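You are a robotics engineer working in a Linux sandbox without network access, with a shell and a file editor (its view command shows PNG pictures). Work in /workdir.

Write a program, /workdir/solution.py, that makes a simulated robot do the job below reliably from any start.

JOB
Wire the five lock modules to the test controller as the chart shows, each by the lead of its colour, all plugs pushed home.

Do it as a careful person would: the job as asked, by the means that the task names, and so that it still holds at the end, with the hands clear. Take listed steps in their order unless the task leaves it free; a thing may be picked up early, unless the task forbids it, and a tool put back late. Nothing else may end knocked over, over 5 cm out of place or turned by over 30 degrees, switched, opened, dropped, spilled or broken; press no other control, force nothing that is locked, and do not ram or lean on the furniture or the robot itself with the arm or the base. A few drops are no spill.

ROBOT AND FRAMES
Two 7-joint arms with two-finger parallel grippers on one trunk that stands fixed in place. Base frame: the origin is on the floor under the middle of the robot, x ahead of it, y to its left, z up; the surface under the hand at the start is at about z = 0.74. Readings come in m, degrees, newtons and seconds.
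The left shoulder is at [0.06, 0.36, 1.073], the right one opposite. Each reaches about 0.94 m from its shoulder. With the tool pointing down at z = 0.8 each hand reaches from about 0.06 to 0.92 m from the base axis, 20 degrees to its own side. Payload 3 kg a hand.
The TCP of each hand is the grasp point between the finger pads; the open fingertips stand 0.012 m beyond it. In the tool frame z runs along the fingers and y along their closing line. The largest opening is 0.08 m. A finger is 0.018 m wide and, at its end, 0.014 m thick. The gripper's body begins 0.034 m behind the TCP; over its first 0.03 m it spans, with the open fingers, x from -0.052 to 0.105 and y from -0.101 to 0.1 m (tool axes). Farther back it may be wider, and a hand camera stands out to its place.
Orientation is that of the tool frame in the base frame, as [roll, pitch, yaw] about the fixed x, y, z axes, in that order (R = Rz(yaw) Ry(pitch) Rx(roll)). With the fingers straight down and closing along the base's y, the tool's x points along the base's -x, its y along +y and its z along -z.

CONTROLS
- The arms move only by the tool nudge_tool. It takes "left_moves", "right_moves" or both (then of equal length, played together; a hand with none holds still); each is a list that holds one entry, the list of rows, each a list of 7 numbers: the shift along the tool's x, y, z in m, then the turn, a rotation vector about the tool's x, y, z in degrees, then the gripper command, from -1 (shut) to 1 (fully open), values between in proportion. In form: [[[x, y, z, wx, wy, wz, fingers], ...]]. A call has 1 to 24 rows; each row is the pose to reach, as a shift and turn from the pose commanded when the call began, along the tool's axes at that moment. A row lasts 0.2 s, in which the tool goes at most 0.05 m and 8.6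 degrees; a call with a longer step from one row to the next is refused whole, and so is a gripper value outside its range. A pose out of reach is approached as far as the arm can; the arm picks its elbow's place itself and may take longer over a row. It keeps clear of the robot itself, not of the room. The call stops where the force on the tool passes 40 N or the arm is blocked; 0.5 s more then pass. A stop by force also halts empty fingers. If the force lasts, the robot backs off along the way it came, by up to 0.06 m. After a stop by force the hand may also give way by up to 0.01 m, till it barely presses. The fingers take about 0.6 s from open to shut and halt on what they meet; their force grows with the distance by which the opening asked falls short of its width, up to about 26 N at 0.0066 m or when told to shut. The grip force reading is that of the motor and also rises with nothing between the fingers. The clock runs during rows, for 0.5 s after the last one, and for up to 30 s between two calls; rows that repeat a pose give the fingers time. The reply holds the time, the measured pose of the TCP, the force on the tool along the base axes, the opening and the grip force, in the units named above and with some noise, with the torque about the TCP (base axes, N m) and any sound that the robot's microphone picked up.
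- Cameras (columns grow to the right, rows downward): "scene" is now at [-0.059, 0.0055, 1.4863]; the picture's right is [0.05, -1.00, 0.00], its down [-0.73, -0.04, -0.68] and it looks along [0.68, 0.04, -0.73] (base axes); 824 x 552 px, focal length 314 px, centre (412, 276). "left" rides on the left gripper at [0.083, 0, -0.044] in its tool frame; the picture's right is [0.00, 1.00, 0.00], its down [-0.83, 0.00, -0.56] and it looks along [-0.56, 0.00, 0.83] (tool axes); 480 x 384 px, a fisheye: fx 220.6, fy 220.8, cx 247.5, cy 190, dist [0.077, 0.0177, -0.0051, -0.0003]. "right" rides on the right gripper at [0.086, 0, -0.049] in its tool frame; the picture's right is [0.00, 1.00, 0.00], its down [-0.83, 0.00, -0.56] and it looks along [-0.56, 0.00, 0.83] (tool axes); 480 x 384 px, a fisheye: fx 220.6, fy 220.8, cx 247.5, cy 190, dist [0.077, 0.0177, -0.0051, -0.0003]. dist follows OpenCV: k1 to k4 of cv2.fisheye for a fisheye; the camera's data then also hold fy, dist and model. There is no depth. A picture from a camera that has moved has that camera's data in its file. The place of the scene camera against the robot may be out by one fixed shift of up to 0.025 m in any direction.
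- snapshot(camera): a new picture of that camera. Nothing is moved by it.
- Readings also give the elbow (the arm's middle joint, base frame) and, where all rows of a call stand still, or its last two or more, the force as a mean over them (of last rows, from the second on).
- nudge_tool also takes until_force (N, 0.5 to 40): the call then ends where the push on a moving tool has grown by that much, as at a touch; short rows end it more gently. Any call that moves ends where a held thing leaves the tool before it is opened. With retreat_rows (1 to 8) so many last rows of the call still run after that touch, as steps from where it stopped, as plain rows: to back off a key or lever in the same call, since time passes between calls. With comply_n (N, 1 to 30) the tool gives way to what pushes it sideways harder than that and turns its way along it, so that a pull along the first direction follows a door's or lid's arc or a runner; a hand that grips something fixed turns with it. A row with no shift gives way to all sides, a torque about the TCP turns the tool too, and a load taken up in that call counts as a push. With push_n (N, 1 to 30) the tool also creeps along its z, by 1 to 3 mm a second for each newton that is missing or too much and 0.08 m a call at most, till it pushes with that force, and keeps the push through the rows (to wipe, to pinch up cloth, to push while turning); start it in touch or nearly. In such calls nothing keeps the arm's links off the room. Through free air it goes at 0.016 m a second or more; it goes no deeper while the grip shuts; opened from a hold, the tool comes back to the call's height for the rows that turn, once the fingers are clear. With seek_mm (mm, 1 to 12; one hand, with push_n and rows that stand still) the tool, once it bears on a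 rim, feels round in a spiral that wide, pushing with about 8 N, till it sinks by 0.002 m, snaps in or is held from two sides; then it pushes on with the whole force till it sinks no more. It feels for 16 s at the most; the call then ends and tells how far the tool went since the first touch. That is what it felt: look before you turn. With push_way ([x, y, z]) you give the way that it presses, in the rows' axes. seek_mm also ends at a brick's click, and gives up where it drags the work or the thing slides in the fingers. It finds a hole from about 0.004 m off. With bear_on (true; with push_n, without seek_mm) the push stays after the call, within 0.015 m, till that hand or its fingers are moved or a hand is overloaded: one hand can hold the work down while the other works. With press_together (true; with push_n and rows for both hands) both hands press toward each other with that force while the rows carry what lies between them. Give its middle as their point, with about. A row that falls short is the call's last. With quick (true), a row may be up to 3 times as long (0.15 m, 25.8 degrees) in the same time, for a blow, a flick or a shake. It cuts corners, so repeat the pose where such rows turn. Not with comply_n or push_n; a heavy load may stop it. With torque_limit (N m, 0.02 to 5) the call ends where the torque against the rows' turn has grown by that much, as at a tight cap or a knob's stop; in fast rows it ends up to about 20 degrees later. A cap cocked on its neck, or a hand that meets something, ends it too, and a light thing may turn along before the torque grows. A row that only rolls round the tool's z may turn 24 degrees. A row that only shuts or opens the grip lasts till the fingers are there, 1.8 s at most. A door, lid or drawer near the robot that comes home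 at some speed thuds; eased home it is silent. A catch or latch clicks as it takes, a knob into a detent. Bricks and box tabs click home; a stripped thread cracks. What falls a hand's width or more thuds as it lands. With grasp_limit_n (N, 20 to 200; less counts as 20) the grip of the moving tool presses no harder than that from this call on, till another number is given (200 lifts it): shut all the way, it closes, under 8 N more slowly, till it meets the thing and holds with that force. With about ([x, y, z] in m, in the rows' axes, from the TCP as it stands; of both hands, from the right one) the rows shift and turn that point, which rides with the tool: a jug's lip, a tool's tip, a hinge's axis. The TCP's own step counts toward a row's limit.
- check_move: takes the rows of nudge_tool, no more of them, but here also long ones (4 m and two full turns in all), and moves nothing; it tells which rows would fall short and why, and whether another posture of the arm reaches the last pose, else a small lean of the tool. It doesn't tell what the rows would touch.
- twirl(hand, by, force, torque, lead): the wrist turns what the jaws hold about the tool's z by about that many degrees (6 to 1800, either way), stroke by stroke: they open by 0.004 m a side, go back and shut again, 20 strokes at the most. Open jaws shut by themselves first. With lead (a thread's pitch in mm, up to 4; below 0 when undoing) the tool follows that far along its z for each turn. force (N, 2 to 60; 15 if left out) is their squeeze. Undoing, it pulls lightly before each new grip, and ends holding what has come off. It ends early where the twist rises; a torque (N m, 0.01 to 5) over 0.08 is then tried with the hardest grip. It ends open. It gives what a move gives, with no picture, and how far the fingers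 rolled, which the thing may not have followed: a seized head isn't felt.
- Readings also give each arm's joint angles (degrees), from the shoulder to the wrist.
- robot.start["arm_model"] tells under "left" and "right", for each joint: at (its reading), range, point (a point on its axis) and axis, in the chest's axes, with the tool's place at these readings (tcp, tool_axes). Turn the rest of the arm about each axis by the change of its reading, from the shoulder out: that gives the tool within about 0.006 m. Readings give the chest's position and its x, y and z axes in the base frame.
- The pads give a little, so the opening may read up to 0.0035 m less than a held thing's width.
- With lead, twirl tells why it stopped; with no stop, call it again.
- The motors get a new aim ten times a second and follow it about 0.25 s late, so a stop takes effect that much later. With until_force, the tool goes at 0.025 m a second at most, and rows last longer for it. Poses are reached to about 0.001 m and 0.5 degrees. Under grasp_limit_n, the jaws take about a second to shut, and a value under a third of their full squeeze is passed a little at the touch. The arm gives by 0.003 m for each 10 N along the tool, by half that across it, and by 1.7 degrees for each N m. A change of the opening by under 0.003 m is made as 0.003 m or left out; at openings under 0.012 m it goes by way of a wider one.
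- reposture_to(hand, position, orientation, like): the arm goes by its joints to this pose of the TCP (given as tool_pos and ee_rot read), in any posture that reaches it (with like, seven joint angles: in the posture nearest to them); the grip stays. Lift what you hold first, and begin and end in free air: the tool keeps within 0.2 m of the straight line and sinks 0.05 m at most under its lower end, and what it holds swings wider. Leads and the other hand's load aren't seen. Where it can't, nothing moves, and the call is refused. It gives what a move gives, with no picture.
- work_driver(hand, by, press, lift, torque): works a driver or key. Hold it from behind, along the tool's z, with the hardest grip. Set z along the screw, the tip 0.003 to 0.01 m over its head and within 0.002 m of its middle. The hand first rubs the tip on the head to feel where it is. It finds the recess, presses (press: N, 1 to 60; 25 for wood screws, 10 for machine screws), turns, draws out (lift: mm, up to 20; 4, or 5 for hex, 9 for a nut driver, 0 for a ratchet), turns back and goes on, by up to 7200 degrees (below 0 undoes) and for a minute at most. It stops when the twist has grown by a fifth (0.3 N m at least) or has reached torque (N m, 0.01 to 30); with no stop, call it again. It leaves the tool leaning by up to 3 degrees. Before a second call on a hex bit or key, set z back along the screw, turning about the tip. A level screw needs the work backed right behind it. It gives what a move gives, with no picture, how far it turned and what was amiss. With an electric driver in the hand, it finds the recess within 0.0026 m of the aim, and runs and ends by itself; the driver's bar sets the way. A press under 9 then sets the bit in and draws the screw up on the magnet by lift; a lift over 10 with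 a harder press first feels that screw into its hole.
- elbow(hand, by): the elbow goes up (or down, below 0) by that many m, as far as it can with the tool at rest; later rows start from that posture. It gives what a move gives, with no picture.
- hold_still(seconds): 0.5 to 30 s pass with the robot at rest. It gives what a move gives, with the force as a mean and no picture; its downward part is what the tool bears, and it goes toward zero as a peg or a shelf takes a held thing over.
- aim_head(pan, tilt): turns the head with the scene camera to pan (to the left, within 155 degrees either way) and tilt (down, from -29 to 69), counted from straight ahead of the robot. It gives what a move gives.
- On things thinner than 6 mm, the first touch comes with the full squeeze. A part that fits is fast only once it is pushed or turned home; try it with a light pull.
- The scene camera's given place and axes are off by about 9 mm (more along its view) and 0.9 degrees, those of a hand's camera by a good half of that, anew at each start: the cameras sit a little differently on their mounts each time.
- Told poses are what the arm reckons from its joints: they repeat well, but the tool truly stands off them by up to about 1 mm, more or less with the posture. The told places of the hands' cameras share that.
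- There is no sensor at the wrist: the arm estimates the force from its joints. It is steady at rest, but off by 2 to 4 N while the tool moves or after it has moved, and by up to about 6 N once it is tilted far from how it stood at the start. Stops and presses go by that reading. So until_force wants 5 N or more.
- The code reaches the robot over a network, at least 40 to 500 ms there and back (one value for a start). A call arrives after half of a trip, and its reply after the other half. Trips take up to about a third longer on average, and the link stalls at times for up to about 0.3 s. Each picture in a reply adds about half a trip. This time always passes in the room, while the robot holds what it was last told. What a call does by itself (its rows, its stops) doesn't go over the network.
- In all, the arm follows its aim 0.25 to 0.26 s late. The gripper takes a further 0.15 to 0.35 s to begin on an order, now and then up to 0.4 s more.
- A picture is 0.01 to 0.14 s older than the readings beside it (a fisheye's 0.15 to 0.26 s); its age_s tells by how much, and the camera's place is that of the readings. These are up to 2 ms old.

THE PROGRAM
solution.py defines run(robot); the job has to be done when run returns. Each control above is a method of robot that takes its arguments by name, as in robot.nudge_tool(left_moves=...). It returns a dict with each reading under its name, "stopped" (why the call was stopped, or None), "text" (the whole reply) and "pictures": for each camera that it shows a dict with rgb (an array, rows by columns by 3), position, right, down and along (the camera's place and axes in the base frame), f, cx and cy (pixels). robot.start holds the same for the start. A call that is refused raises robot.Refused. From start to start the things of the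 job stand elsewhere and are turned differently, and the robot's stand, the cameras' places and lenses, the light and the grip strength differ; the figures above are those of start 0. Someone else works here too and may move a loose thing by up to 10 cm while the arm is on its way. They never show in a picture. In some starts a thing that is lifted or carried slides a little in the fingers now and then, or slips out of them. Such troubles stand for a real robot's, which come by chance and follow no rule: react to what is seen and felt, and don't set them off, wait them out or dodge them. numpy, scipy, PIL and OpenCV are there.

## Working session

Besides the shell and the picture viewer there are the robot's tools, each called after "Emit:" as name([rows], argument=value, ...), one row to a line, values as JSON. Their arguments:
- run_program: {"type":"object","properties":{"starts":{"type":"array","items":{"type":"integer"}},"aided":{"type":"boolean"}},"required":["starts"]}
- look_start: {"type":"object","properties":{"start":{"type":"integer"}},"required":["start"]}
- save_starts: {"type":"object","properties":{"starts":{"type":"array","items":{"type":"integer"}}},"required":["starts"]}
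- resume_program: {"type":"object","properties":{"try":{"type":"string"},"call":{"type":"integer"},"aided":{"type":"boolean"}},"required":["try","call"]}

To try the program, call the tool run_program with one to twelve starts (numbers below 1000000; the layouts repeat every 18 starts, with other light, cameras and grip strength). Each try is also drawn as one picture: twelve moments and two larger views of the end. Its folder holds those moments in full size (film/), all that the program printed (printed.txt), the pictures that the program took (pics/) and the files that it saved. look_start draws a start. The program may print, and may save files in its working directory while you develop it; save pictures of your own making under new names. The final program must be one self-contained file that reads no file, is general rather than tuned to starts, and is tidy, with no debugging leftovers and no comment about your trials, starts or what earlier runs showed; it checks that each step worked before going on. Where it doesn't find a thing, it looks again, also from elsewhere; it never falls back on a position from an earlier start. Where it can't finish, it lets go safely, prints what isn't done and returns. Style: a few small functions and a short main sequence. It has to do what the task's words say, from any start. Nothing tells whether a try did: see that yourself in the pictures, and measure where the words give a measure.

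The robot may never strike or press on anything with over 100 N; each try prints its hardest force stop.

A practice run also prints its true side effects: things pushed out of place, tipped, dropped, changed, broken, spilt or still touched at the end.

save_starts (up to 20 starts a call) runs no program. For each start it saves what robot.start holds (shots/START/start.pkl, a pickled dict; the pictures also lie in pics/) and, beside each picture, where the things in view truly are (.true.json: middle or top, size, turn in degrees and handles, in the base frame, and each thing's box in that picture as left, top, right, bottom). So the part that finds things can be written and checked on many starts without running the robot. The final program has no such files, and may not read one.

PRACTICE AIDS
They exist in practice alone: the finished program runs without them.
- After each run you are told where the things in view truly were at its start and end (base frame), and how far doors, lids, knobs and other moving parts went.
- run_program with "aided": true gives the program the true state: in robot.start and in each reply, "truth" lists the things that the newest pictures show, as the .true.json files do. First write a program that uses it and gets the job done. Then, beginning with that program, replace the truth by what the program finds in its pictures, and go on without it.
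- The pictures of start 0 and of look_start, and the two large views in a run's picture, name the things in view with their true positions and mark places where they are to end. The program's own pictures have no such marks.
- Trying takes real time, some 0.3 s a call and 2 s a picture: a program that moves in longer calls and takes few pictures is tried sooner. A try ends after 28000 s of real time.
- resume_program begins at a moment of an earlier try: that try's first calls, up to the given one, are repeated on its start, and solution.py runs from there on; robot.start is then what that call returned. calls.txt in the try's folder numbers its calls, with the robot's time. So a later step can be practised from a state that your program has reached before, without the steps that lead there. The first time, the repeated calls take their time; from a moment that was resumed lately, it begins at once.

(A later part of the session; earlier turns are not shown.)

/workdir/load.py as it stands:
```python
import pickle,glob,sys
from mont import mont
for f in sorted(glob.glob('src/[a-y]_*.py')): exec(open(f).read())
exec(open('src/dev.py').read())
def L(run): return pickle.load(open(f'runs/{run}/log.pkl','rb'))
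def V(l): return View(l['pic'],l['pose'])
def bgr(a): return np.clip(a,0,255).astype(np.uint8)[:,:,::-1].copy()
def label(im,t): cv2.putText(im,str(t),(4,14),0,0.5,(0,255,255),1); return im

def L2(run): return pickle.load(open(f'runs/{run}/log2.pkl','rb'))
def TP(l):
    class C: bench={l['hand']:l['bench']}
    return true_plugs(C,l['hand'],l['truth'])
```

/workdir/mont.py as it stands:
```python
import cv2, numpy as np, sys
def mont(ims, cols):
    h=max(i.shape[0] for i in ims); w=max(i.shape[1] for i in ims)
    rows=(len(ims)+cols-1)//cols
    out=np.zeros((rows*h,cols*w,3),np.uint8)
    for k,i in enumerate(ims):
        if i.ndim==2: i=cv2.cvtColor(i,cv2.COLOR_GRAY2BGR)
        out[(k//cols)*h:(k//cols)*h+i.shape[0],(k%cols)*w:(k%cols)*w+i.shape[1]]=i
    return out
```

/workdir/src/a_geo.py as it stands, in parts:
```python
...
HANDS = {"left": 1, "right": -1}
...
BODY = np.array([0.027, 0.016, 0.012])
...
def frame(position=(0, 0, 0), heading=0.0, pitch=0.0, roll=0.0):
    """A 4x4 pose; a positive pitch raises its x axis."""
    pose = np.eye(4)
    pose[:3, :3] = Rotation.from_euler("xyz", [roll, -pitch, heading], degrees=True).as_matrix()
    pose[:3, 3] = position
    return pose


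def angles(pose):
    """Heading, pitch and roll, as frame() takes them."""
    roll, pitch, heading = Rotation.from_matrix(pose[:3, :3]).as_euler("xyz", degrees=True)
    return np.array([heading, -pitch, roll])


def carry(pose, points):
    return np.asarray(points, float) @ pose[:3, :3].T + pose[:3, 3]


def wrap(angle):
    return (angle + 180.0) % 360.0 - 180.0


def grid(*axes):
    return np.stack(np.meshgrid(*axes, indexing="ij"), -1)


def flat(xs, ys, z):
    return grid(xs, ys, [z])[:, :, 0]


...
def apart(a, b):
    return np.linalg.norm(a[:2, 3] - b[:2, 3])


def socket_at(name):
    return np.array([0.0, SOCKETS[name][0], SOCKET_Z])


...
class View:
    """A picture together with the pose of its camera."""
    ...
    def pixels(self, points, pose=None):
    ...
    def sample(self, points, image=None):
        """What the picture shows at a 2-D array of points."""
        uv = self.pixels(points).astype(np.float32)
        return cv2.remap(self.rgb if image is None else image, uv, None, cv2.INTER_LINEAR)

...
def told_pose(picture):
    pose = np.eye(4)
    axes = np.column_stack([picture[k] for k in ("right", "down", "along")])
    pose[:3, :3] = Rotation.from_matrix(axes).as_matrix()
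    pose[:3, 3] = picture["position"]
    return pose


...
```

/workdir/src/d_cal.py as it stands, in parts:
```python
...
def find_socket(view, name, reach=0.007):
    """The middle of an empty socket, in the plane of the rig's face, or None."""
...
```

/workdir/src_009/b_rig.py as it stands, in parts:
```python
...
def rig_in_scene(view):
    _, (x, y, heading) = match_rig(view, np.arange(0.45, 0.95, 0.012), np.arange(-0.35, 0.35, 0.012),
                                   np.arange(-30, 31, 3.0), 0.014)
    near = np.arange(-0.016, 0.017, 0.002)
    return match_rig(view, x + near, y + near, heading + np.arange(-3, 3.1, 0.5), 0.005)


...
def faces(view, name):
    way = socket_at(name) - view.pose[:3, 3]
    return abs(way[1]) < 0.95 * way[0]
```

```bash
cd /workdir; cat > brief.py <<'E'
import sys,re
def brief(run,t0=0,t1=1e9):
    line=''
    for l in open(f'runs/{run}/log.txt').read().split('\n'):
        if not l: continue
        t=float(l[1:l.index(']')]); b=l[l.index(']')+1:].strip()
        if not t0<=t<=t1 or b.startswith(('opts','cal ','scene','hand rig','pushed light')) or 'it sank' in b: continue
        if b.startswith('survey'):
            if line: print(line)
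            line='%3.0f %s%s'%(t,b.split()[1],' MISS' if 'MISSING' in b else ''); continue
        w=b.split()
        if w[0]=='down':
            d=eval(b[5:]); b='' if max(map(abs,d))<2 else 'down'+str([round(x) for x in d]).replace(' ','')
        elif w[0]=='close':
            m=re.search(r'\((\S+) (\S+) (\S+) h(\S+) p(\S+)\)',b)
            b=w[2]+(' NOTSEEN' if 'NOT' in b else ' '+w[3]+('' if not m or (abs(float(m[1]))<4.5 and abs(float(m[2]))<3.5 and abs(float(m[5]))<8 and not 10<abs(float(m[4]))<170) else m[0]))
        elif w[0]=='grip': b=w[2][0]+w[3]+w[4]+w[5]+('' if float(w[6])<1.3 else ' c%.1f'%float(w[6]))
        elif w[0]=='width': b='w%.0f'%(float(w[1])*1000)
        elif w[0]=='held':
            m=re.search(r'\((\S+) (\S+) (\S+) h(\S+) p(\S+)\)',b)
            b='' if not m or (max(abs(float(m[i])) for i in (1,2,3))<3 and abs(float(m[5]))<6) else 'held'+m[0]
        elif w[0]=='pushed': b=('OK' if w[1]=='plain' else 'ok-'+w[1]) if 'snap' in b else 'FAIL '+' '.join(w[1:])
        elif w[0]=='lay':
            a=eval(w[1]); c=eval(w[2]); b='lay %d,%d,%d h%d'%(a[0]*1000,a[1]*1000,a[2]*1000,c[0])
        elif w[0]=='call': b='!'+re.sub(r'\(\w+ hand\)','',' '.join(w[1:]).replace('nudge_tool stopped in ',''))[:60]
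        if b: line+=' '+b[:110]
    print(line)
a=sys.argv[1:]
if len(a)>1 and '_' not in a[1]: brief(a[0],*map(float,a[1:]))
else:
    for r in a: print(r); brief(r)
E
python3 brief.py 013_start1 013_start3 013_start4
```

```text
013_start1
 24 #10 J3 1.15 l(-90,0)t-0 !22 row 7 : the force on the tool changed by as much as was a down[0,0,3] w27 lay -203,250,7 h87
 46 #13 J3 1.35 r(0,0.036)t12 w15 OK SHORT ('right', '[10.1,-0.9,-0.1]', '[-0.1,0.8,0.5]', [48.3, 32.9, -4.9, 109.4, -12.4, 29.5, 54.9])
 80 #17 J2 1.27 r(0,0)t12 w15 OK SHORT ('right', '[10.6,-1.9,-0.2]', '[-0.3,0.7,0.3]', [56.0, 37.5, -10.6, 102.0, -4.5, 32.9, 51.8])
110 #21 J5 1.07 l(0,0)t12 w15 OK SHORT ('left', '[9.5,0.9,-1.3]', '[0.6,0.7,-0.6]', [46.1, 25.4, -9.3, 123.4, -8.8, 22.2, 46.1])
140 #25 J4 1.04 r(90,0)t12 c1.3 w27 lay -131,-344,7 h-90
162 #28 J4 1.24 r(0,0)t12 w15 OK SHORT ('right', '[10.6,-1.7,-0.9]', '[-0.2,1.,0.6]', [61.9, 31.1, -21.0, 116.5, 4.3, 25.2, 40.6])
191 #32 MOTOR 1.11 r(0,0)t12 w15 OK SHORT ('right', '[9.2,-2.,-0.7]', '[0.,0.5,0.5]', [48.6, 21.5, -16.6, 131.9, -2.1, 17.1, 35.2])
220 #36 KEYPAD 1.14 l(-90,0)t12 w27 lay -130,177,10 h89
240 #39 J1 1.15 l(0,0)t12 w15 OK SHORT ('left', '[8.2,-1.1,0.1]', '[-0.,0.5,0.]', [80.3, 27.5, -51.9, 137.6, 46.4, 20.7, -9.8])
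269 #43 KEYPAD 1.23(0.5 1.0 -0.3 h64 p-3) l(0,0)t12 w11
286 #46 POWER 1.17 r(90,0)t-0 !176 row 7 : the force on the tool changed by as much as was  down[0,0,3] w27 lay -131,-336,7 h-61
306 #49 POWER 1.14 r(0,0)t12 w15 OK SHORT ('right', '[9.9,-1.1,-0.]', '[0.,0.6,0.1]', [7.9, 13.4, 4.3, 144.6, -18.4, 10.6, 29.4])
332 #53 DOOR 1.03 r(0,0)t12 w11 held(4.0 -0.3 -0.2 h176 p-0) OK SHORT ('right', '[8.8,-2.1,-1.4]', '[-0.1,0.5,-0.]', [33.3, 16.6, -10.2, 139.7, -9.5, 13.0, 32.6])
358 #57 FINGER 1.16 l(0,0.012)t12 w15 held(-2.6 0.0 -1.5 h179 p10) FAIL plain 6.1 SHORT ('left', '[6.,0.5,-1.3]', '[-0.08,0.2,0.1]', [44.7, 32.0, -32.8, 134.6, 67.0, 14.2, -47.4]) lay -168,102,8 h59
392 #61 FINGER 1.27 l(0,0)t12 w15 OK
416 #65 KEYPAD 1.08(-0.8 1.5 -0.1 h53 p-2) r(-90,0)t22 c1.7 w36 lay -239,105,10 h90
441 #68 KEYPAD 1.31 r(0,0.012)t12 w11
460 #71 MISS KEYPAD 1.05 r(-90,0)t22 c2.5 w36 lay -239,102,10 h45
486 #74 FAIL again DOOR -0.2 SHORT ('right', '[9.4,-1.4,-0.5]', '[0.,0.6,0.1]', [21.1, 16.4, 0.6, 138.9, -20.4, 14.6, 40.9])
501 #76 FAIL again FINGER -0.8 SHORT ('left', '[8.6,-0.8,-0.5]', '[-0.1,0.9,0.1]', [46.5, 15.6, -37.1, 146.1, 36.8, 11.9, -24.1])
518 #78 KEYPAD 1.22 r(0,-0.012)t12 w11
536 #81 MISS KEYPAD 0.97 r(-90,0)t22 c3.3 w36 SHORT ('right', '[1.6,-1.6,-4.5]', '[0.,0.,-0.]', [65.8, 37.7, 1.2, 112.1, -47.2, 29.0, 107.4])
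556 #84 FAIL again DOOR -0.0 SHORT ('right', '[9.6,-1.3,-0.1]', '[-0.1,0.5,0.5]', [21.0, 16.4, 0.8, 139.0, -18.0, 14.4, 38.7])
573 #86 FAIL again FINGER -0.5 SHORT ('left', '[8.7,-0.6,-0.6]', '[0.,0.7,0.]', [51.4, 17.0, -41.3, 145.5, 42.3, 12.9, -28.3])
590 #88
593 #90 DONE 9 ['KEYPAD']
013_start3
 unwind left
 32 #10 J1 1.16 l(0,0)t12 w15 OK SHORT ('left', '[8.4,0.1,-0.9]', '[0.1,0.6,-0.5]', [22.2, 15.5, -1.8, 140.8, -15.2, 13.1, 34.6])
 63 #14 J4 1.03 r(90,0)t-0 !41 row 7 : the force on the tool changed by as much as was a down[0,0,3] w27 lay -240,-175,8 h-90
 86 #17 POWER 1.21 r(0,0)t12 w15 OK SHORT ('right', '[8.4,-0.4,-0.2]', '[-0.,1.4,0.1]', [23.1, 13.4, -8.8, 145.3, -7.7, 9.6, 22.2])
116 #21 J4 1.42 l(0,0)t12 w15 OK SHORT ('left', '[9.4,1.4,0.2]', '[0.1,0.6,-0.5]', [64.5, 25.4, -28.9, 128.8, 12.9, 19.4, 27.1])
151 #25 J2 1.28 r(0,0)t12 w15 OK SHORT ('right', '[10.4,0.1,-1.2]', '[0.,0.8,0.3]', [58.5, 38.0, -13.2, 101.9, -1.1, 32.3, 49.2])
184 #29 MOTOR 1.02 r(0,0)t12 w15 OK SHORT ('right', '[9.2,0.1,-0.7]', '[0.1,0.8,-0.1]', [89.7, 37.2, -53.9, 127.9, 50.5, 27.6, -1.0])
216 #33 J5 1.11 l(0,0)t12 w15 OK SHORT ('left', '[9.,0.3,-1.5]', '[0.1,1.1,-0.5]', [54.2, 26.3, -16.6, 124.0, -1.0, 20.8, 40.5])
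247 #37 DOOR 1.01 l(0,0)t12 w15 OK SHORT ('left', '[9.2,1.4,-1.2]', '[0.1,0.6,-0.4]', [64.7, 41.6, -18.8, 96.7, 4.5, 36.2, 47.8])
279 #41 FINGER 1.30 l(-90,0)t-0 !157 row 7 : the force on the tool changed by as much as was  down[1,0,3] w27 lay -156,134,7 h90
300 #44 J3 1.13 l(-90,0)t-0 c1.5 !171 row 7 : the force on the tool changed by as much as was  down[0,0,3] w27 lay -179,68,8 h74
321 #47 J3 1.16 l(0,-0.024)t12 c1.4 w17
341 #50 J3 1.12 l(0,0)t12 c1.4 w15 OK SHORT ('left', '[8.,0.9,-0.2]', '[0.4,0.6,-0.1]', [75.8, 27.2, -41.5, 132.3, 31.5, 19.7, 10.2])
372 #54 KEYPAD 1.25 l(-90,0)t12 w27 lay -132,183,9 h90
394 #57 KEYPAD 1.25 l(0,0)t12 w11
412 #60 SHORT ('right', '[0.8,-175.1,26.6]', '[-8.9,-6.8,0.2]', [163.7, -85.2, -92.8, 106.0, -83.4, 86.7, 72.9]) ('lef unwind left unwind right KEYPAD 1.10 r(-90,0)t22 c1.8 w36 lay -180,186,9 h45
453 #63 FINGER 1.34 l(0,0)t12 w15 OK SHORT ('left', '[7.7,-1.,0.1]', '[0.,0.8,0.]', [19.5, 11.8, -14.1, 148.3, 11.1, 8.4, -5.1])
483 #67 KEYPAD 1.28 r(0,0.012)t12 w11
504 #70 MISS KEYPAD 1.06 r(-90,0)t22 c2.6 w36 lay -203,196,10 h44
531 #73 FAIL again FINGER -2.1 SHORT ('left', '[8.5,-0.9,-1.1]', '[-0.,1.1,0.]', [21.1, 12.3, -15.2, 148.2, 13.9, 7.9, -7.0])
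549 #75 KEYPAD 1.25 r(0,-0.012)t12 w11
569 #78 MISS KEYPAD 1.05 r(-90,0)t22 c3.3 w36 lay -239,203,10 h44
594 #81 FAIL again FINGER -1.1 SHORT ('left', '[8.1,-1.7,-0.5]', '[-0.,1.1,0.1]', [25.2, 12.4, -18.8, 148.1, 16.0, 8.5, -8.5])
611 #83 KEYPAD 1.21 r(0,0.024)t12 w11
632 #86 MISS KEYPAD 1.03 r(-90,0)t22 c4.1 w36 lay -240,212,10 h44
659 #89 FAIL again FINGER -1.3 SHORT ('left', '[9.4,-0.2,-1.]', '[-0.,0.7,0.]', [27.5, 12.9, -20.9, 147.6, 18.5, 9.0, -10.6])
676 #91 KEYPAD 1.22 r(0,-0.024)t12 w11 DONE 9 ['KEYPAD']
013_start4
 unwind left
 35 #10 J3 1.05 l(-90,0)t-0 down[0,0,2] w27 lay -131,226,8 h88
 60 #13 J3 1.25 l(0,0)t12 w15 OK SHORT ('left', '[10.,0.3,-1.2]', '[0.6,1.1,-0.5]', [49.7, 23.5, -15.0, 128.0, -3.9, 19.5, 40.3])
 95 #17 J2 1.26 r(0,0)t12 w15 OK SHORT ('right', '[10.2,-2.,-0.7]', '[-0.1,1.1,0.5]', [48.1, 32.2, -5.5, 110.8, -11.6, 28.7, 53.4])
131 #21 J5 1.05 l(0,0)t12 w15 FAIL plain 3.3 SHORT ('left', '[13.5,-0.1,-0.7]', '[0.0658,0.6,-0.7]', [41.8, 39.4, -3.3, 110.0, -15.3, 21.3, 53.2]) lay -131,377,8 h89
177 #25 KEYPAD 1.12 l(-90,0)t12 w27 lay -131,93,8 h89
201 #28 KEYPAD 1.17 l(0,0)t12 w15 FAIL plain 4.9 SHORT ('left', '[7.3,-0.1,-1.3]', '[0.2658,0.6,-0.2]', [47.3, 30.9, -22.2, 133.5, 40.5, 8.0, -10.3]) lay -239,84,7 h89
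245 #32 KEYPAD 1.12 l(180,0)t-0 w16 lay -240,55,8 h89
276 #35 FINGER 1.10 l(0,0)t12 w14 !149 row 5 : the held thing left the tool; the commanded pose
298 #38 FINGER 1.15 l(0,0.012)t12 w14 OK SHORT ('left', '[8.3,0.1,-0.7]', '[-0.,1.7,0.]', [17.5, 12.1, -8.4, 147.6, -2.5, 8.3, 11.7])
331 #42 KEYPAD 1.18 r(0,0.012)t12 w15 FAIL plain 9.0 ok-feel
372 #46 J4 1.02 r(90,0)t12 c5.4 w27 lay -239,-121,10 h-90
400 #49 J4 1.06(-3.1 -0.7 3.5 h-0 p-15) l(0,0)t12 w15 held(-4.4 0.9 -0.4 h0 p-7) OK SHORT ('left', '[9.5,0.9,-0.4]', '[0.6,0.9,-0.8]', [67.2, 29.2, -28.4, 122.4, 14.5, 23.2, 30.4])
436 #53 POWER 1.08 r(90,0)t22 w27 lay -132,-292,8 h-51
461 #56 POWER 1.03 r(0,0)t12 SHORT ('right', '[1.3,-0.3,35.5]', '[0.2336,-0.3,-0.3]', [164.1, -14.9, -153.0, 149.3, -55.0, 21.5, 118.6])
473 #59 MISS J5 0.93(0.8 3.1 -5.3 h-2 p-23) l(0,0.012)t12 w15 held(-0.1 0.4 -4.8 h-0 p-17) FAIL plain 11.1 SHORT ('left', '[5.9,-0.9,-1.1]', '[-0.0342,-0.1,-0.]', [51.1, 39.8, -11.6, 110.5, -1.6, 21.7, 44.2]) SHORT ('left', '[6.5,2.1,0.8]', '[0.0658,0.8,-0.2]', [53.1, 38.1, -12.8, 114.1, -2.4, 19.4, 45.9]) lay -168,146,8 h89
517 #63 FAIL again FINGER 0.1 SHORT ('left', '[9.2,1.,-1.9]', '[0.,1.,-0.]', [122.3, -27.3, -121.2, 141.4, -66.1, 24.5, 56.9])
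538 #65 POWER 1.03 r(0,0.012)t12 SHORT ('right', '[0.9,-1.1,27.7]', '[0.1121,-0.4,-0.4]', [163.9, -16.8, -154.8, 148.2, -57.5, 21.1, 119.0])
550 #68 MISS POWER 1.06 r(0,-0.012)t12 SHORT ('right', '[0.5,-1.8,37.6]', '[0.0475,-0.9,-0.]', [163.4, -14.2, -151.1, 150.3, -54.2, 21.3, 119.3])
563 #71 FAIL again FINGER 0.8 SHORT ('left', '[9.8,0.1,-0.4]', '[0.6,1.,0.]', [123.0, -26.6, -121.6, 141.4, -64.1, 24.2, 56.0])
584 #73 POWER 1.04 r(0,-0.024)t12 w15 OK SHORT ('right', '[8.7,0.2,-1.1]', '[-0.,0.6,0.]', [63.4, 20.4, -47.0, 143.7, 45.1, 15.3, -23.5])
617 #77 DOOR 0.99 l(0,-0.012)t12 w14 CANNOT left hand would fall short: row 3, 4, 5, 6 (row 3: joint 1, 2 at its end (1 is at the shoulder); short  lay -239,-136,8 h-89
646 #80 J5 0.89 l(0,-0.012)t12 SHORT ('left', '[2.,6.3,45.8]', '[-30.1,-3.1,-0.1]', [163.9, -10.6, -139.5, 154.9, -48.0, 20.8, 118.9])
660 #83 FINGER NOTSEEN r(180,0)t-0 c1.3
675 #86 FAIL again FINGER 0.4 SHORT ('left', '[9.,1.2,-0.4]', '[0.4,0.9,-0.1]', [123.4, -26.0, -122.3, 141.7, -64.2, 23.4, 56.1])
695 #88 J5 0.88 l(0,-0.024)t12 SHORT ('left', '[2.4,10.9,47.]', '[-30.3,-3.3,0.1]', [163.8, -10.6, -138.1, 154.6, -46.6, 21.4, 118.5])
708 #91 DOOR 1.03 l(0,0)t12 w15 CANNOT left hand would fall short: row 3, 4, 5, 6 (row 3: joint 1, 2 at its end (1 is at the shoulder); short  lay -239,-138,7 h-89 DONE 6 ['DOOR', 'J1', 'J5', 'MOTOR']
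```

```bash
cd /workdir; python3 - <<'E'
s=open('brief.py').read()
s=s.replace("        elif w[0]=='call':","        elif w[0]=='SHORT': b='' if re.match(r\"SHORT \\('\\w+', '\\[([5-9]|1[0-3])\\.\\d*,-?[0-2]\\.\",b) else re.sub(r\"[' ]|\\.\\d+\",'',b)\n        elif w[0]=='call' and 'by as much as' in b: b='touch'\n        elif w[0]=='call':")
open('brief.py','w').write(s)
E
python3 brief.py 013_start2 013_start6 013_start7 013_start9 013_start14 013_start16
```

```text
013_start2
 21 #10 J3 1.22 l(0,0)t12 w15 OK
 50 #14 J2 1.21 r(0,0)t12 w15 OK
 79 #18 J5 1.00 l(0,0)t12 w15 OK
109 #22 J4 1.16 r(90,0)t12 c1.4 w27 !75 row 2 : the held thing left the tool; the commanded pose 
125 #25 J1 1.16 l(0,0)t12 w15 OK
155 #29 KEYPAD 1.11 l(-90,0)t12 w0
171 #32 FINGER 1.24 l(0,0)t12 w15 OK
198 #36 J4 1.14 r(90,0)t12 c2.2 w27 lay -132,-291,7 h-90
218 #39 J4 1.16 r(0,0)t12 w15 OK
244 #43 POWER 1.19 r(90,0)t22 w27 lay -131,-289,8 h-60
264 #46 POWER 1.21 r(0,0)t12 w15 OK
291 #50 DOOR 0.97 r(0,0)t12 w11 held(3.6 0.3 0.6 h-165 p-0) OK
315 #54 MOTOR 1.06 r(0,0)t12 w15 OK
341 #58 KEYPAD 1.06 r(-90,0)t-0 c3.2 w27 lay -132,242,10 h89
362 #61 KEYPAD 1.26 l(0,0)t12 w15 OK
388 #65 DONE 10 []
013_start6
 21 #10 J3 1.32 l(0,0)t12 w15 OK
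 52 #14 J2 1.31 r(0,0)t12 w15 OK
 84 #18 J5 1.08 l(0,0)t12 w15 OK
114 #22 J4 1.05 r(90,0)t-0 w27 lay -131,-374,10 h-90
135 #25 J4 1.08(0.7 0.5 -2.4 h1 p-8) r(0,0)t12 w15 FAIL plain 4.0 lay -132,-377,8 h-90
173 #29 J4 0.93 r(0,0.012)t12 w11
190 #32 J4 0.98 r(90,0)t22 c1.8 w27 SHORT(right,[1,1.,-5],[-0,-0,0],[-31,34,29,133,24,1,-72])
208 #35 J4 1.07 r(0,-0.012)t12 w11
224 #38 J4 1.16 r(-90,0)t22 w36 touch lay -168,-342,11 h-42
252 #41 J4 1.06 r(0,0.024)t12 w11
269 #44 DOOR 1.08 r(0,-0.012)t12 w11 OK
295 #48 KEYPAD 1.12 l(-90,0)t-0 down[0,0,3] w27 lay -192,143,8 h84
317 #51 KEYPAD 1.24 l(0,0)t12 w15 OK
347 #55 FINGER 1.35(-1.7 1.1 -1.5 h150 p-3) l(0,0)t12 down[0,0,2] w11
364 #58 FINGER 1.26(-1.2 1.0 -1.5 h135 p-3) l(90,0)t22 c1.5 w36 lay -168,21,9 h-60
388 #61 MISS J1 1.13 l(0,-0.024)t12 w14 held(-16.5 0.5 -1.5 h-10 p2) SHORT(left,[-11,-1,-4],[0,-1,0],[28,46,-4,96,-3,27,29]) lay -215,284,8 h89
422 #65 J1 1.17 l(0,0)t12 w15 OK
451 #69 FINGER 1.34 l(0,0.012)t12 w11
468 #72 FINGER 1.13 l(-90,0)t22 w37 lay -131,152,10 h43
491 #75 FINGER 1.23(0.2 -0.8 -1.5 h82 p4) l(0,-0.012)t12 w11
510 #78 FINGER 1.09(0.4 0.8 -1.4 h87 p3) r(-90,0)t22 c1.7 w36 lay -132,155,9 h41
535 #81 FINGER 1.27(0.1 0.2 -1.5 h70 p4) l(0,0.024)t12 w11
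552 #84 MOTOR 1.10 r(0,0)t12 w15 OK
580 #88 POWER 1.23 r(0,0)t12 w15 OK
607 #92 FINGER 1.15(0.2 -0.4 -0.5 h147 p1) l(-90,0)t22 c2.3 w36 lay -168,153,9 h78
629 #95 FINGER 1.21(0.4 -0.1 -0.5 h123 p2) l(0,-0.024)t12 w11 DONE 8 ['FINGER', 'J4']
013_start7
 21 #10 MISS J3 1.12 l(-90,0)t-0 down[0,0,3] w26 lay -131,302,7 h89
 42 #13 MISS J3 1.23 l(0,0)t12 w14 OK
 71 #17 MISS J5 1.09 l(0,0)t12 w15 OK
102 #21 MISS J4 1.03 r(90,0)t12 w26 lay -155,-293,7 h-90
123 #24 MISS J4 1.13 r(0,0)t12 w15 OK
154 #28 MISS KEYPAD 1.12(-0.8 1.2 0.6 h127 p2) l(-90,0)t12 w26 lay -132,295,9 h90
174 #31 MISS FINGER 1.16 l(0,-0.012)t12 w16 held(3.4 0.3 -2.5 h-2 p6) FAIL plain -5.3 lay -155,21,8 h16
211 #35 KEYPAD 1.21 l(0,0)t12 w15 OK
239 #39 FINGER 1.34 l(0,0)t12 w15 OK
267 #43 J2 0.71 r(0,0)t12 w15 OK
296 #47 J1 1.12 l(0,0)t12 w15 OK
324 #51 DOOR 1.11 r(0,0.012)t12 w11 held(4.7 -0.1 0.7 h-179 p-0) OK
352 #55 MOTOR 0.97 r(0,0)t12 w15 OK
379 #59
382 #61 MISS POWER NOTSEEN l(0,0)t12
394 #64 FAIL again FINGER 0.4
411 #66
414 #68
417 #70 MISS POWER NOTSEEN l(180,0)t-0
428 #73 FAIL again FINGER -0.0
444 #75
447 #77
450 #79 POWER NOTSEEN l(90,0)t-0 DONE 8 ['FINGER', 'POWER']
013_start9
 22 #10 J4 1.06 r(90,0)t12 w27 lay -191,-309,8 h-89
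 45 #13 J2 1.27 r(0,0)t12 w15 OK
 83 #17 J5 1.12 l(0,0)t12 w15 OK
115 #21 J4 1.10 r(0,0)t12 w15 OK
145 #25 MOTOR 1.03 r(0,0)t12 w15 OK
173 #29 KEYPAD 1.02 l(-90,0)t12 down[1,0,2] w27 lay -179,169,10 h80
196 #32 FINGER 1.24 l(0,0)t12 w11
215 #35 FINGER 1.08 l(-90,0)t22 c2.1 down[0,-1,2] w36 lay -238,40,10 h86
240 #38 J3 1.24 r(0,0)t12 w15 FAIL plain 10.2 lay -155,231,7 h89
282 #42 J3 0.94 l(0,0.012)t12 w16 held(3.2 -0.8 -4.7 h-7 p-5) FAIL plain 2.4 lay -168,229,8 h68
321 #46 J3 1.06(0.9 -3.6 -3.3 h-43 p-10) l(0,-0.012)t12 w11 held(-1.1 -2.8 -3.4 h-105 p-10) FAIL plain 1.5 lay -179,225,10 h62
359 #50 J3 0.95(0.3 -3.0 -4.3 h-51 p-14) l(0,0.024)t12 w11 held(-0.7 -2.0 -2.5 h-98 p-14) FAIL plain 2.7 lay -155,219,10 h60
397 #54 J3 1.14(-0.9 -0.6 -0.3 h-137 p-2) l(0,-0.024)t12 w11 OK
427 #58 KEYPAD 1.21 r(0,0)t12 w11
450 #61 FINGER 0.91(1.7 4.4 -0.4 h179 p-0) r(0,0.012)t12 w15 held(-0.3 0.8 -6.5 h-68 p8) FAIL plain 12.6 FAIL feel 12.5 lay -239,39,11 h89
510 #65 FINGER 1.25 l(0,-0.012)t12 w5
529 #68 MISS J1 0.99 l(0,0)t12 w17 FAIL plain 9.9 ok-feel
569 #72 MISS KEYPAD 1.11 r(-90,0)t22 c2.3 w27 touch lay -179,167,15 h90
596 #75 MISS KEYPAD 1.20 r(0,-0.012)t12 w15 OK
631 #79 MISS POWER 1.19 r(0,0)t12 w15 OK
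660 #83 MISS DOOR 1.07 r(0,0.012)t12 w15 held(-3.5 -1.7 -1.4 h1 p7) FAIL plain 16.9 FAIL feel 15.0 lay -155,-115,10 h-61
715 #87 MISS DOOR 1.20 r(0,0)t12 w15 OK
743 #91 MISS
746 #93 FINGER NOTSEEN r(0,0.024)t12
757 #96 MISS
760 #98 MISS DONE 9 ['FINGER']
013_start14
 unwind left
 25 #10 J3 1.28 l(0,0)t12 w15 OK
 54 #14 J2 1.33 r(180,0)t-0 w15 lay -132,-390,9 h-89
 78 #17 J2 1.26 r(0,0)t12 w15 held(-3.2 1.4 5.2 h1 p10) FAIL plain -0.4 touch lay -131,-392,10 h-90
116 #21 J4 1.10 r(90,0)t-0 c1.4 down[0,1,2] w27 lay -215,-292,8 h-89
139 #24 J4 1.18 l(0,0)t12 w15 OK
170 #28 J2 1.27 r(0,0.012)t12 w11
188 #31 J2 1.12 r(90,0)t22 c1.3 w36 !122 row 1 : the held thing left the tool; the commanded pose lay -141,-366,35 h-74
208 #34 J2 1.36 r(0,-0.012)t12 w11
226 #37 J5 1.07 r(0,0)t12 w15 OK
257 #41 J1 1.08 l(0,0)t12 w15 OK
285 #45 KEYPAD 1.17 l(-90,0)t-0 down[0,-1,3] w27 lay -155,182,7 h90
304 #48 KEYPAD 1.03 l(0,0)t12 w17
322 #51 KEYPAD 0.97 l(0,0.012)t12 w17
341 #54 KEYPAD 1.00 l(0,-0.012)t12 w17
359 #57 KEYPAD 0.96 l(0,0.024)t12 w17
379 #60 KEYPAD 0.93 l(0,-0.024)t12 w16 held(2.4 0.6 -5.0 h-1 p-0) FAIL plain 3.3 touch lay -168,186,8 h90
417 #64 FINGER 1.22 l(0,0)t12 w15 OK
444 #68 KEYPAD 1.05(2.2 -4.3 -0.3 h-4 p-2) r(0,0)t12 w16 FAIL plain 5.2 lay -167,198,9 h90
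482 #72 KEYPAD 1.19 l(0,0.012)t12 w11
501 #75 MISS J2 1.06 l(90,0)t22 c1.7 w36 lay -239,-117,9 h-73
527 #78 FAIL again FINGER 0.0
544 #80 J2 1.14 l(0,0.024)t12 w11
565 #83 MISS POWER 1.30 r(0,0.012)t12 w15 OK
592 #87 FAIL again FINGER -1.2
609 #89 MOTOR 1.07 r(0,0)t12 w15 OK
636 #93 DOOR 1.02 r(0,0)t12 w15 OK DONE 8 ['J2', 'KEYPAD']
013_start16
 24 #10 J3 1.08 l(-90,0)t-0 down[0,0,3] w27 lay -131,303,7 h88
 46 #13 J3 1.19 l(0,0)t12 w15 OK
 77 #17 J2 1.06 r(90,0)t12 !54 row 1 : the held thing left the tool; the commanded pose  w0
 96 #20 J5 1.07 l(0,0)t12 w15 OK
127 #24 FINGER 1.25 l(-90,0)t12 w27 lay -239,62,7 h90
150 #27 KEYPAD 1.19 l(0,0)t12 w15 OK
181 #31 J4 0.83 r(90,0)t-0 down[0,0,3] w27 lay -215,-219,7 h-85
205 #34 J4 1.12 r(0,0)t12 w15 held(1.4 -0.2 -1.5 h0 p-6) OK
238 #38 J1 1.09 l(0,0)t12 w15 OK
268 #42 J2 1.19 r(90,0)t22 c1.8 w0
286 #45 FINGER 1.27 l(180,0)t-0 w15 lay -239,70,8 h89
310 #48 FINGER 1.09 r(0,0)t12 w15 lay -240,77,9 h89
335 #51 FINGER 1.06 r(0,0.012)t12 w15 lay -239,92,7 h89
362 #54 FINGER 1.07(4.9 0.6 0.1 h0 p-1) r(0,-0.012)t12 w15 lay -240,105,7 h90
389 #57 FINGER 1.15 r(0,0.024)t12 c1.4 w15 lay -239,110,8 h90
417 #60 FINGER 1.30 l(180,0)t-0 c1.8 w15 lay -240,121,8 h89
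448 #63 FINGER 1.26 l(0,-0.024)t12 w15 OK
481 #67 MOTOR 0.97 r(0,0)t12 w15 OK
511 #71 POWER 1.05 r(90,0)t-0 c5.1 touch down[0,0,6]
523 #74 J2 NOTSEEN r(0,0)t12
534 #77 FAIL again FINGER -2.4
553 #79 DOOR 1.07 r(0,0)t12 w15 OK
580 #83 POWER 0.89 l(90,0)t12 c7.1 down[0,-1,3] w2 SHORT(left,[-0,3,-5],[0,0.,0.],[59,57,-20,68,8,50,56])
600 #86 POWER NOTSEEN l(0,0)t12
612 #89 POWER 0.80 r(90,0)t-0 c7.7 touch down[2,0,10]
624 #92 DONE 8 ['J2', 'POWER']
```

```bash
cd /workdir; cat > close.py <<'E'
# usage: close.py run k,k,k [run k,k ...] -> orthos round the hand of close looks
exec(open('load.py').read())
a=sys.argv[1:]; ims=[]
for r,ks in zip(a[::2],a[1::2]):
    g=L(r)
    for k in map(int,ks.split(',')):
        l=g[k]; x,y=l['grip'][:2,3]
        im=bgr(V(l).sample(flat(x-np.arange(-0.07,0.07,0.0005),y-np.arange(-0.07,0.07,0.0005),0.008)))
        ims.append(label(im,f'{r[4:]} #{k} {l["hand"][0]} {x*1000:.0f},{y*1000:.0f}'))
cv2.imwrite('v/a.png',mont(ims,5))
E
python3 close.py 013_start1 38,45,67,70,73 013_start6 57,60,71,74,77 013_start14 47,50,53,56,74
```

```text
(no output)
```

View /workdir/v/a.png

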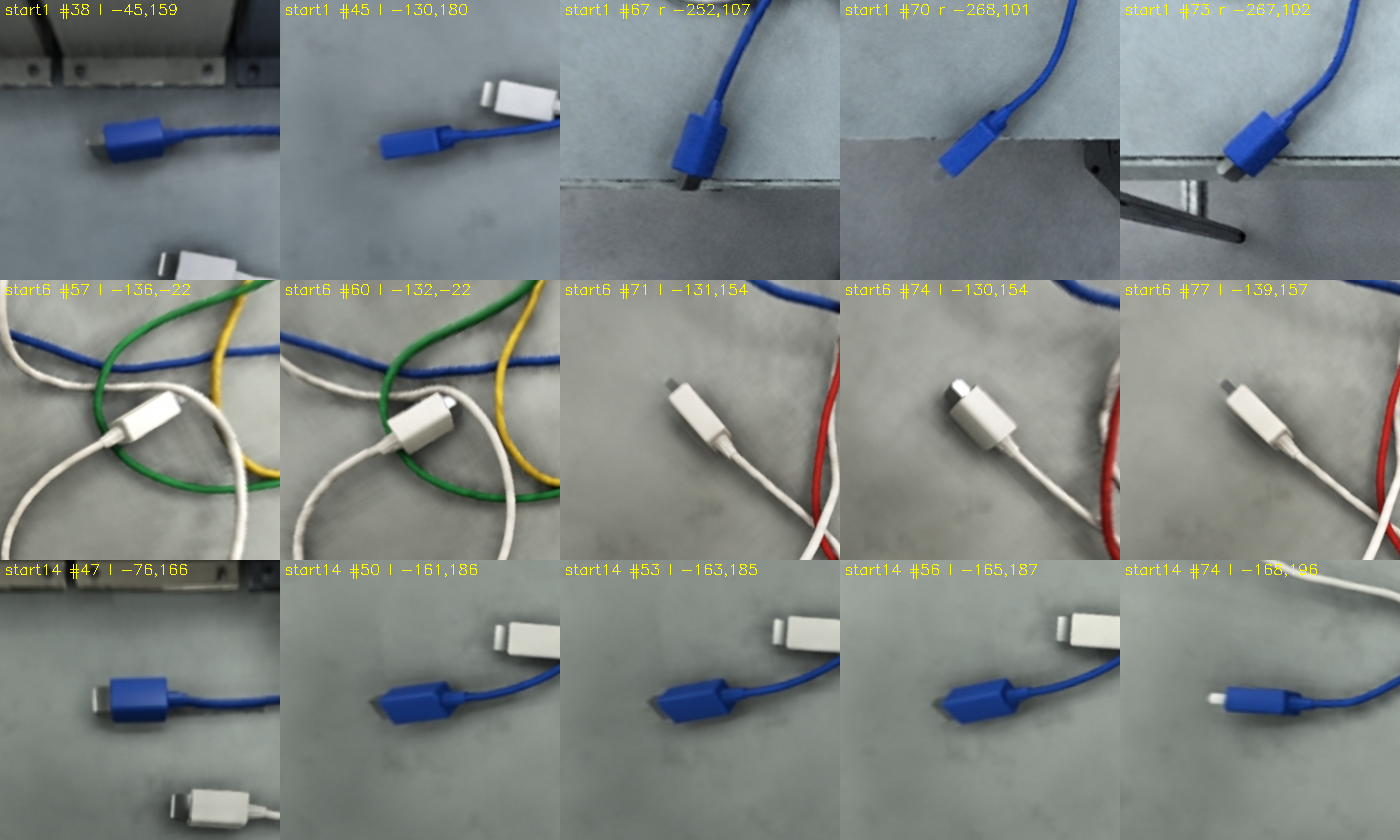

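```bash
cd /workdir; cat > t15.py <<'E'
exec(open('load.py').read())
for run in ('013_start4','013_start3','013_start1','013_start9'):
    g=L(run)
    for hand in HANDS:
        print(run,hand,' '.join('%s%d:%d,%d,%d'%(l['tag'][:2],k,l['joints'][1],l['joints'][2],l['joints'][4]) for k,l in enumerate(g) if l['hand']==hand and (k<(62 if run=='013_start4' else 0) or abs(l['joints'][2])>90 or abs(l['joints'][4])>90) and k<62))
for s in range(18):
    st=pickle.load(open(f'shots/{s}/start.pkl','rb')); p=st['pictures']['scene']
    print(s,np.round(rig_in_scene(View(p,told_pose(p)))[1],2).tolist(),end='; ')
E
python3 t15.py
```

```text
013_start4 left si0:2,7,8 si2:6,0,1 ca4:9,-18,-103 ca6:26,-9,-77 ca8:21,21,-118 su10:1,15,4 lo12:12,10,-9 su13:2,18,4 lo15:6,11,-13 pl16:32,-13,-1 su17:2,-16,5 su21:2,-14,5 lo23:0,-20,-13 pl24:37,-3,-15 su25:3,-49,7 lo27:22,-39,30 su28:7,-76,13 lo30:34,-68,50 pl31:28,-21,41 su32:-5,-112,0 lo34:23,-78,44 su35:2,-47,7 lo37:10,-51,11 su38:3,-55,8 lo40:10,-55,13 pl41:23,-5,0 su42:1,-3,5 su46:1,0,4 su49:1,0,5 lo51:19,25,-9 pl52:37,-23,19 su53:2,-38,6 su56:2,-38,6 su59:-3,-46,-1 lo61:8,-52,7
013_start4 right si1:6,14,11 si3:8,6,5 ca5:14,-43,-80 ca7:22,18,-114 ca9:31,27,-86 su11:9,66,-3 su14:11,69,-5 su18:11,72,-5 lo19:8,46,-26 pl20:40,-5,-11 su22:3,-3,6 su26:3,-3,6 su29:3,-2,6 su33:3,-4,6 su36:3,-3,6 su39:3,-5,6 su43:3,-4,6 lo44:23,22,-10 pl45:55,-22,13 su47:4,-31,8 lo48:19,-31,22 su50:-11,-108,-6 su54:-13,-106,-8 lo55:-26,-124,-45 su57:-21,-98,-17 lo58:-12,-128,-34 su60:2,-128,5
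013_start3 left ca4:35,-67,108 ca6:46,-51,93 ca8:48,-63,117 su50:6,-110,7 su57:9,-91,13 su60:9,-103,10
013_start3 right ca7:22,0,-105 su51:-6,-93,-3 su61:-10,-92,-7
013_start1 left su43:13,-90,17 su46:11,-101,13 su49:18,-90,23 su57:13,-90,17 su61:6,-91,10
013_start1 right 
013_start9 left 
013_start9 right 
0 [0.76, 0.01, 2.5]; 1 [0.6, 0.11, 0.0]; 2 [0.71, -0.03, 0.5]; 3 [0.58, 0.09, -0.5]; 4 [0.58, 0.04, 0.0]; 5 [0.7, -0.0, -0.5]; 6 [0.72, -0.02, -0.5]; 7 [0.69, 0.02, 0.5]; 8 [0.74, 0.05, 1.5]; 9 [0.6, -0.07, 1.0]; 10 [0.64, 0.07, 0.5]; 11 [0.74, 0.09, 0.5]; 12 [0.75, -0.04, -0.5]; 13 [0.64, 0.15, 1.5]; 14 [0.57, -0.02, -0.5]; 15 [0.77, 0.0, -1.0]; 16 [0.72, 0.06, 1.0]; 17 [0.78, -0.02, -0.5]; 
```

```bash
cd /workdir; cat > t16.py <<'E'
exec(open('load.py').read())
H=[]
for r in sorted(glob.glob('runs/013_*')):
    g=L(r[5:])
    for k,l in enumerate(g):
        if 'held' in l: H.append((r[14:],k,l))
pickle.dump(H,open('held013.pkl','wb')); print(len(H))
E
python3 t16.py; cat > src/e_zfit.py <<'E'


def body_edges(size):
    """Points just inside and outside the edges that a camera behind and above a plug sees: the
    front and rear of the top, the foot of the rear face, and the sides of both faces."""
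    a, b, c = size / 2 - (0.0004, 0, 0.0003)
    t, d = np.linspace(-1, 1, 6), 0.0005
    edges = [(flat([a], 0.7 * b * t, c), (0, 0, d)), (flat([-a], 0.7 * b * t, c), (0, 0, d)),
             (flat([-a], b * np.array([-0.8, -0.7, -0.6, 0.6, 0.7, 0.8]), -c), (0, 0, -d))]
    for y in (-b, b):
        edges += [(flat(0.8 * a * t, [y], c - 0.001), (0, y / b * d, 0)), (grid([0.001 - a], [y], 0.7 * c * t), (0, y / b * d, 0))]
    return np.array([[points.reshape(-1, 3) + side * np.array(out) for points, out in edges] for side in (-1, 1)])


def fit_held(view, colour, pose, size):
    """The pose, slid and pitched from the given one, whose edges the view shows best; and how well."""
    r, g, b = np.moveaxis(np.log(cv2.GaussianBlur(view.rgb, (0, 0), 0.6) + 12), 2, 0)
    light = (r + g + b) / 3
    tint = {"red": r - g, "green": g - r, "blue": b - r, "yellow": r - b, "white": light}[colour]
    image, edges = np.dstack([tint, np.maximum(r, np.maximum(g, b))]), body_edges(size)
    x = z = pitch = 0.0
    for (dx, dz, dp), steps in (((0.012, 0.008, 24), (13, 33, 17)), ((0.002, 0.0008, 3), (9, 9, 7))):
        slides = grid(x + np.linspace(-dx, dx, steps[0]), [0], z + np.linspace(-dz, dz, steps[1])).reshape(-1, 1, 3)
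        pitches, scores = pitch + np.linspace(-dp, dp, steps[2]), []
        for p in pitches:
            seen = view.sample(carry(pose, slides + carry(frame(pitch=p), edges.reshape(-1, 3))), image)
            step = -np.diff(seen.reshape(len(slides), *edges.shape[:3], 2).mean(3), axis=1)[:, 0]
            contrast = np.tanh((step[..., 0] + W_L * step[..., 1]) / SC)
            contrast[:, 1] = W_C * np.tanh(np.abs(step[:, 1, 1]) / 0.2)
            prior = np.linalg.norm(slides[:, 0] / (0.004, 1, 0.003), axis=1) + abs(p) / 8
            scores.append(contrast @ (2, 1, 1.5, 0.7, 0.7, 0.7, 0.7) - W_P * prior)
        i, j = np.unravel_index(np.argmax(scores), np.shape(scores))
        (x, _, z), pitch = slides[j, 0], pitches[i]
    return pose @ frame((x, 0, z), 0, pitch), scores[i][j]
W_L, SC, W_C, W_P = 0.5, 0.8, 0.5, 0.05
E
cat > t9.py <<'E'
exec(open('load.py').read())
for a in sys.argv[1:]: exec(a)
H=pickle.load(open('held013.pkl','rb')); E=[]; ims=[]; E0=[]
t0=time.time()
for s,k,l in H:
    v=V(l); p=l['grip']@l['held']
    t=min([q for c,q in TP(l) if c==l['colour']],key=lambda q:apart(q,p))
    if abs(wrap(angles(t)[0]-angles(p)[0]))>90:
        t=t@frame(heading=180)
    size=BODY if l['width']>0.013 else BODY[[0,2,1]]
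    q=find_socket(v,l['socket'],0.004)
    if q is not None: t=frame(q-socket_at(l['socket']))@t
    f,sc=fit_held(v,l['colour'],p,size)
    tip=(0.0225,0,0)
    d=(carry(f,tip)-carry(t,tip))*1000; dp=angles(f)[1]-angles(t)[1]
    ok=l['width']>0.013 and abs(angles(t)[0])<8
    if ok: E.append([*d,dp,sc]); E0.append([*(carry(p,tip)-carry(t,tip))*1000,-angles(t)[1]])
    if abs(dp)>5 or abs(d[0])>3.5 or abs(d[2])>2 or not ok or abs(angles(t)[1])>8:
        u0,v0=v.pixels(p[:3,3]).astype(int)
        im=cv2.resize(bgr(v.rgb[v0-55:v0+45,u0-35:u0+35]),None,fx=2.5,fy=2.5,interpolation=cv2.INTER_CUBIC)
        for q in v.pixels(carry(f,body_edges(size).mean(0).reshape(-1,3))): cv2.circle(im,(int((q[0]-u0+35.5)*2.5),int((q[1]-v0+55.5)*2.5)),1,(255,0,255),-1)
        cv2.putText(im,'x%.0f z%.1f p%.0f/%.0f'%(d[0],d[2],angles(f)[1],angles(t)[1]),(2,243),0,0.45,(0,255,255),1)
        ims.append(label(im,f'{s} {k} {sc:.1f}'))
E=np.array(E); print(len(E),'fit',np.round(np.median(E,0),2),np.round(E.std(0),2),np.round(np.percentile(np.abs(E-np.median(E,0)),80,0),2),E[:,4].min(),(time.time()-t0)/len(E)); print('prior',np.round(np.median(E0,0),2),np.round(np.std(E0,0),2),np.round(np.percentile(np.abs(E0),80,0),2),len(ims))
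if ims: cv2.imwrite('v/a.png',mont(ims[:32],8))
E
python3 t9.py
```

```text
92
83 fit [-0.9  -0.04  1.53  1.3   4.34] [3.69 0.89 2.12 4.87 0.75] [3.41 1.   1.33 2.4  1.04] 2.238419163123856 0.0848538933030094
prior [ 0.36 -0.04  0.22  0.  ] [1.26 0.89 1.61 3.23] [1.41 1.01 1.89 2.6 ] 47
```

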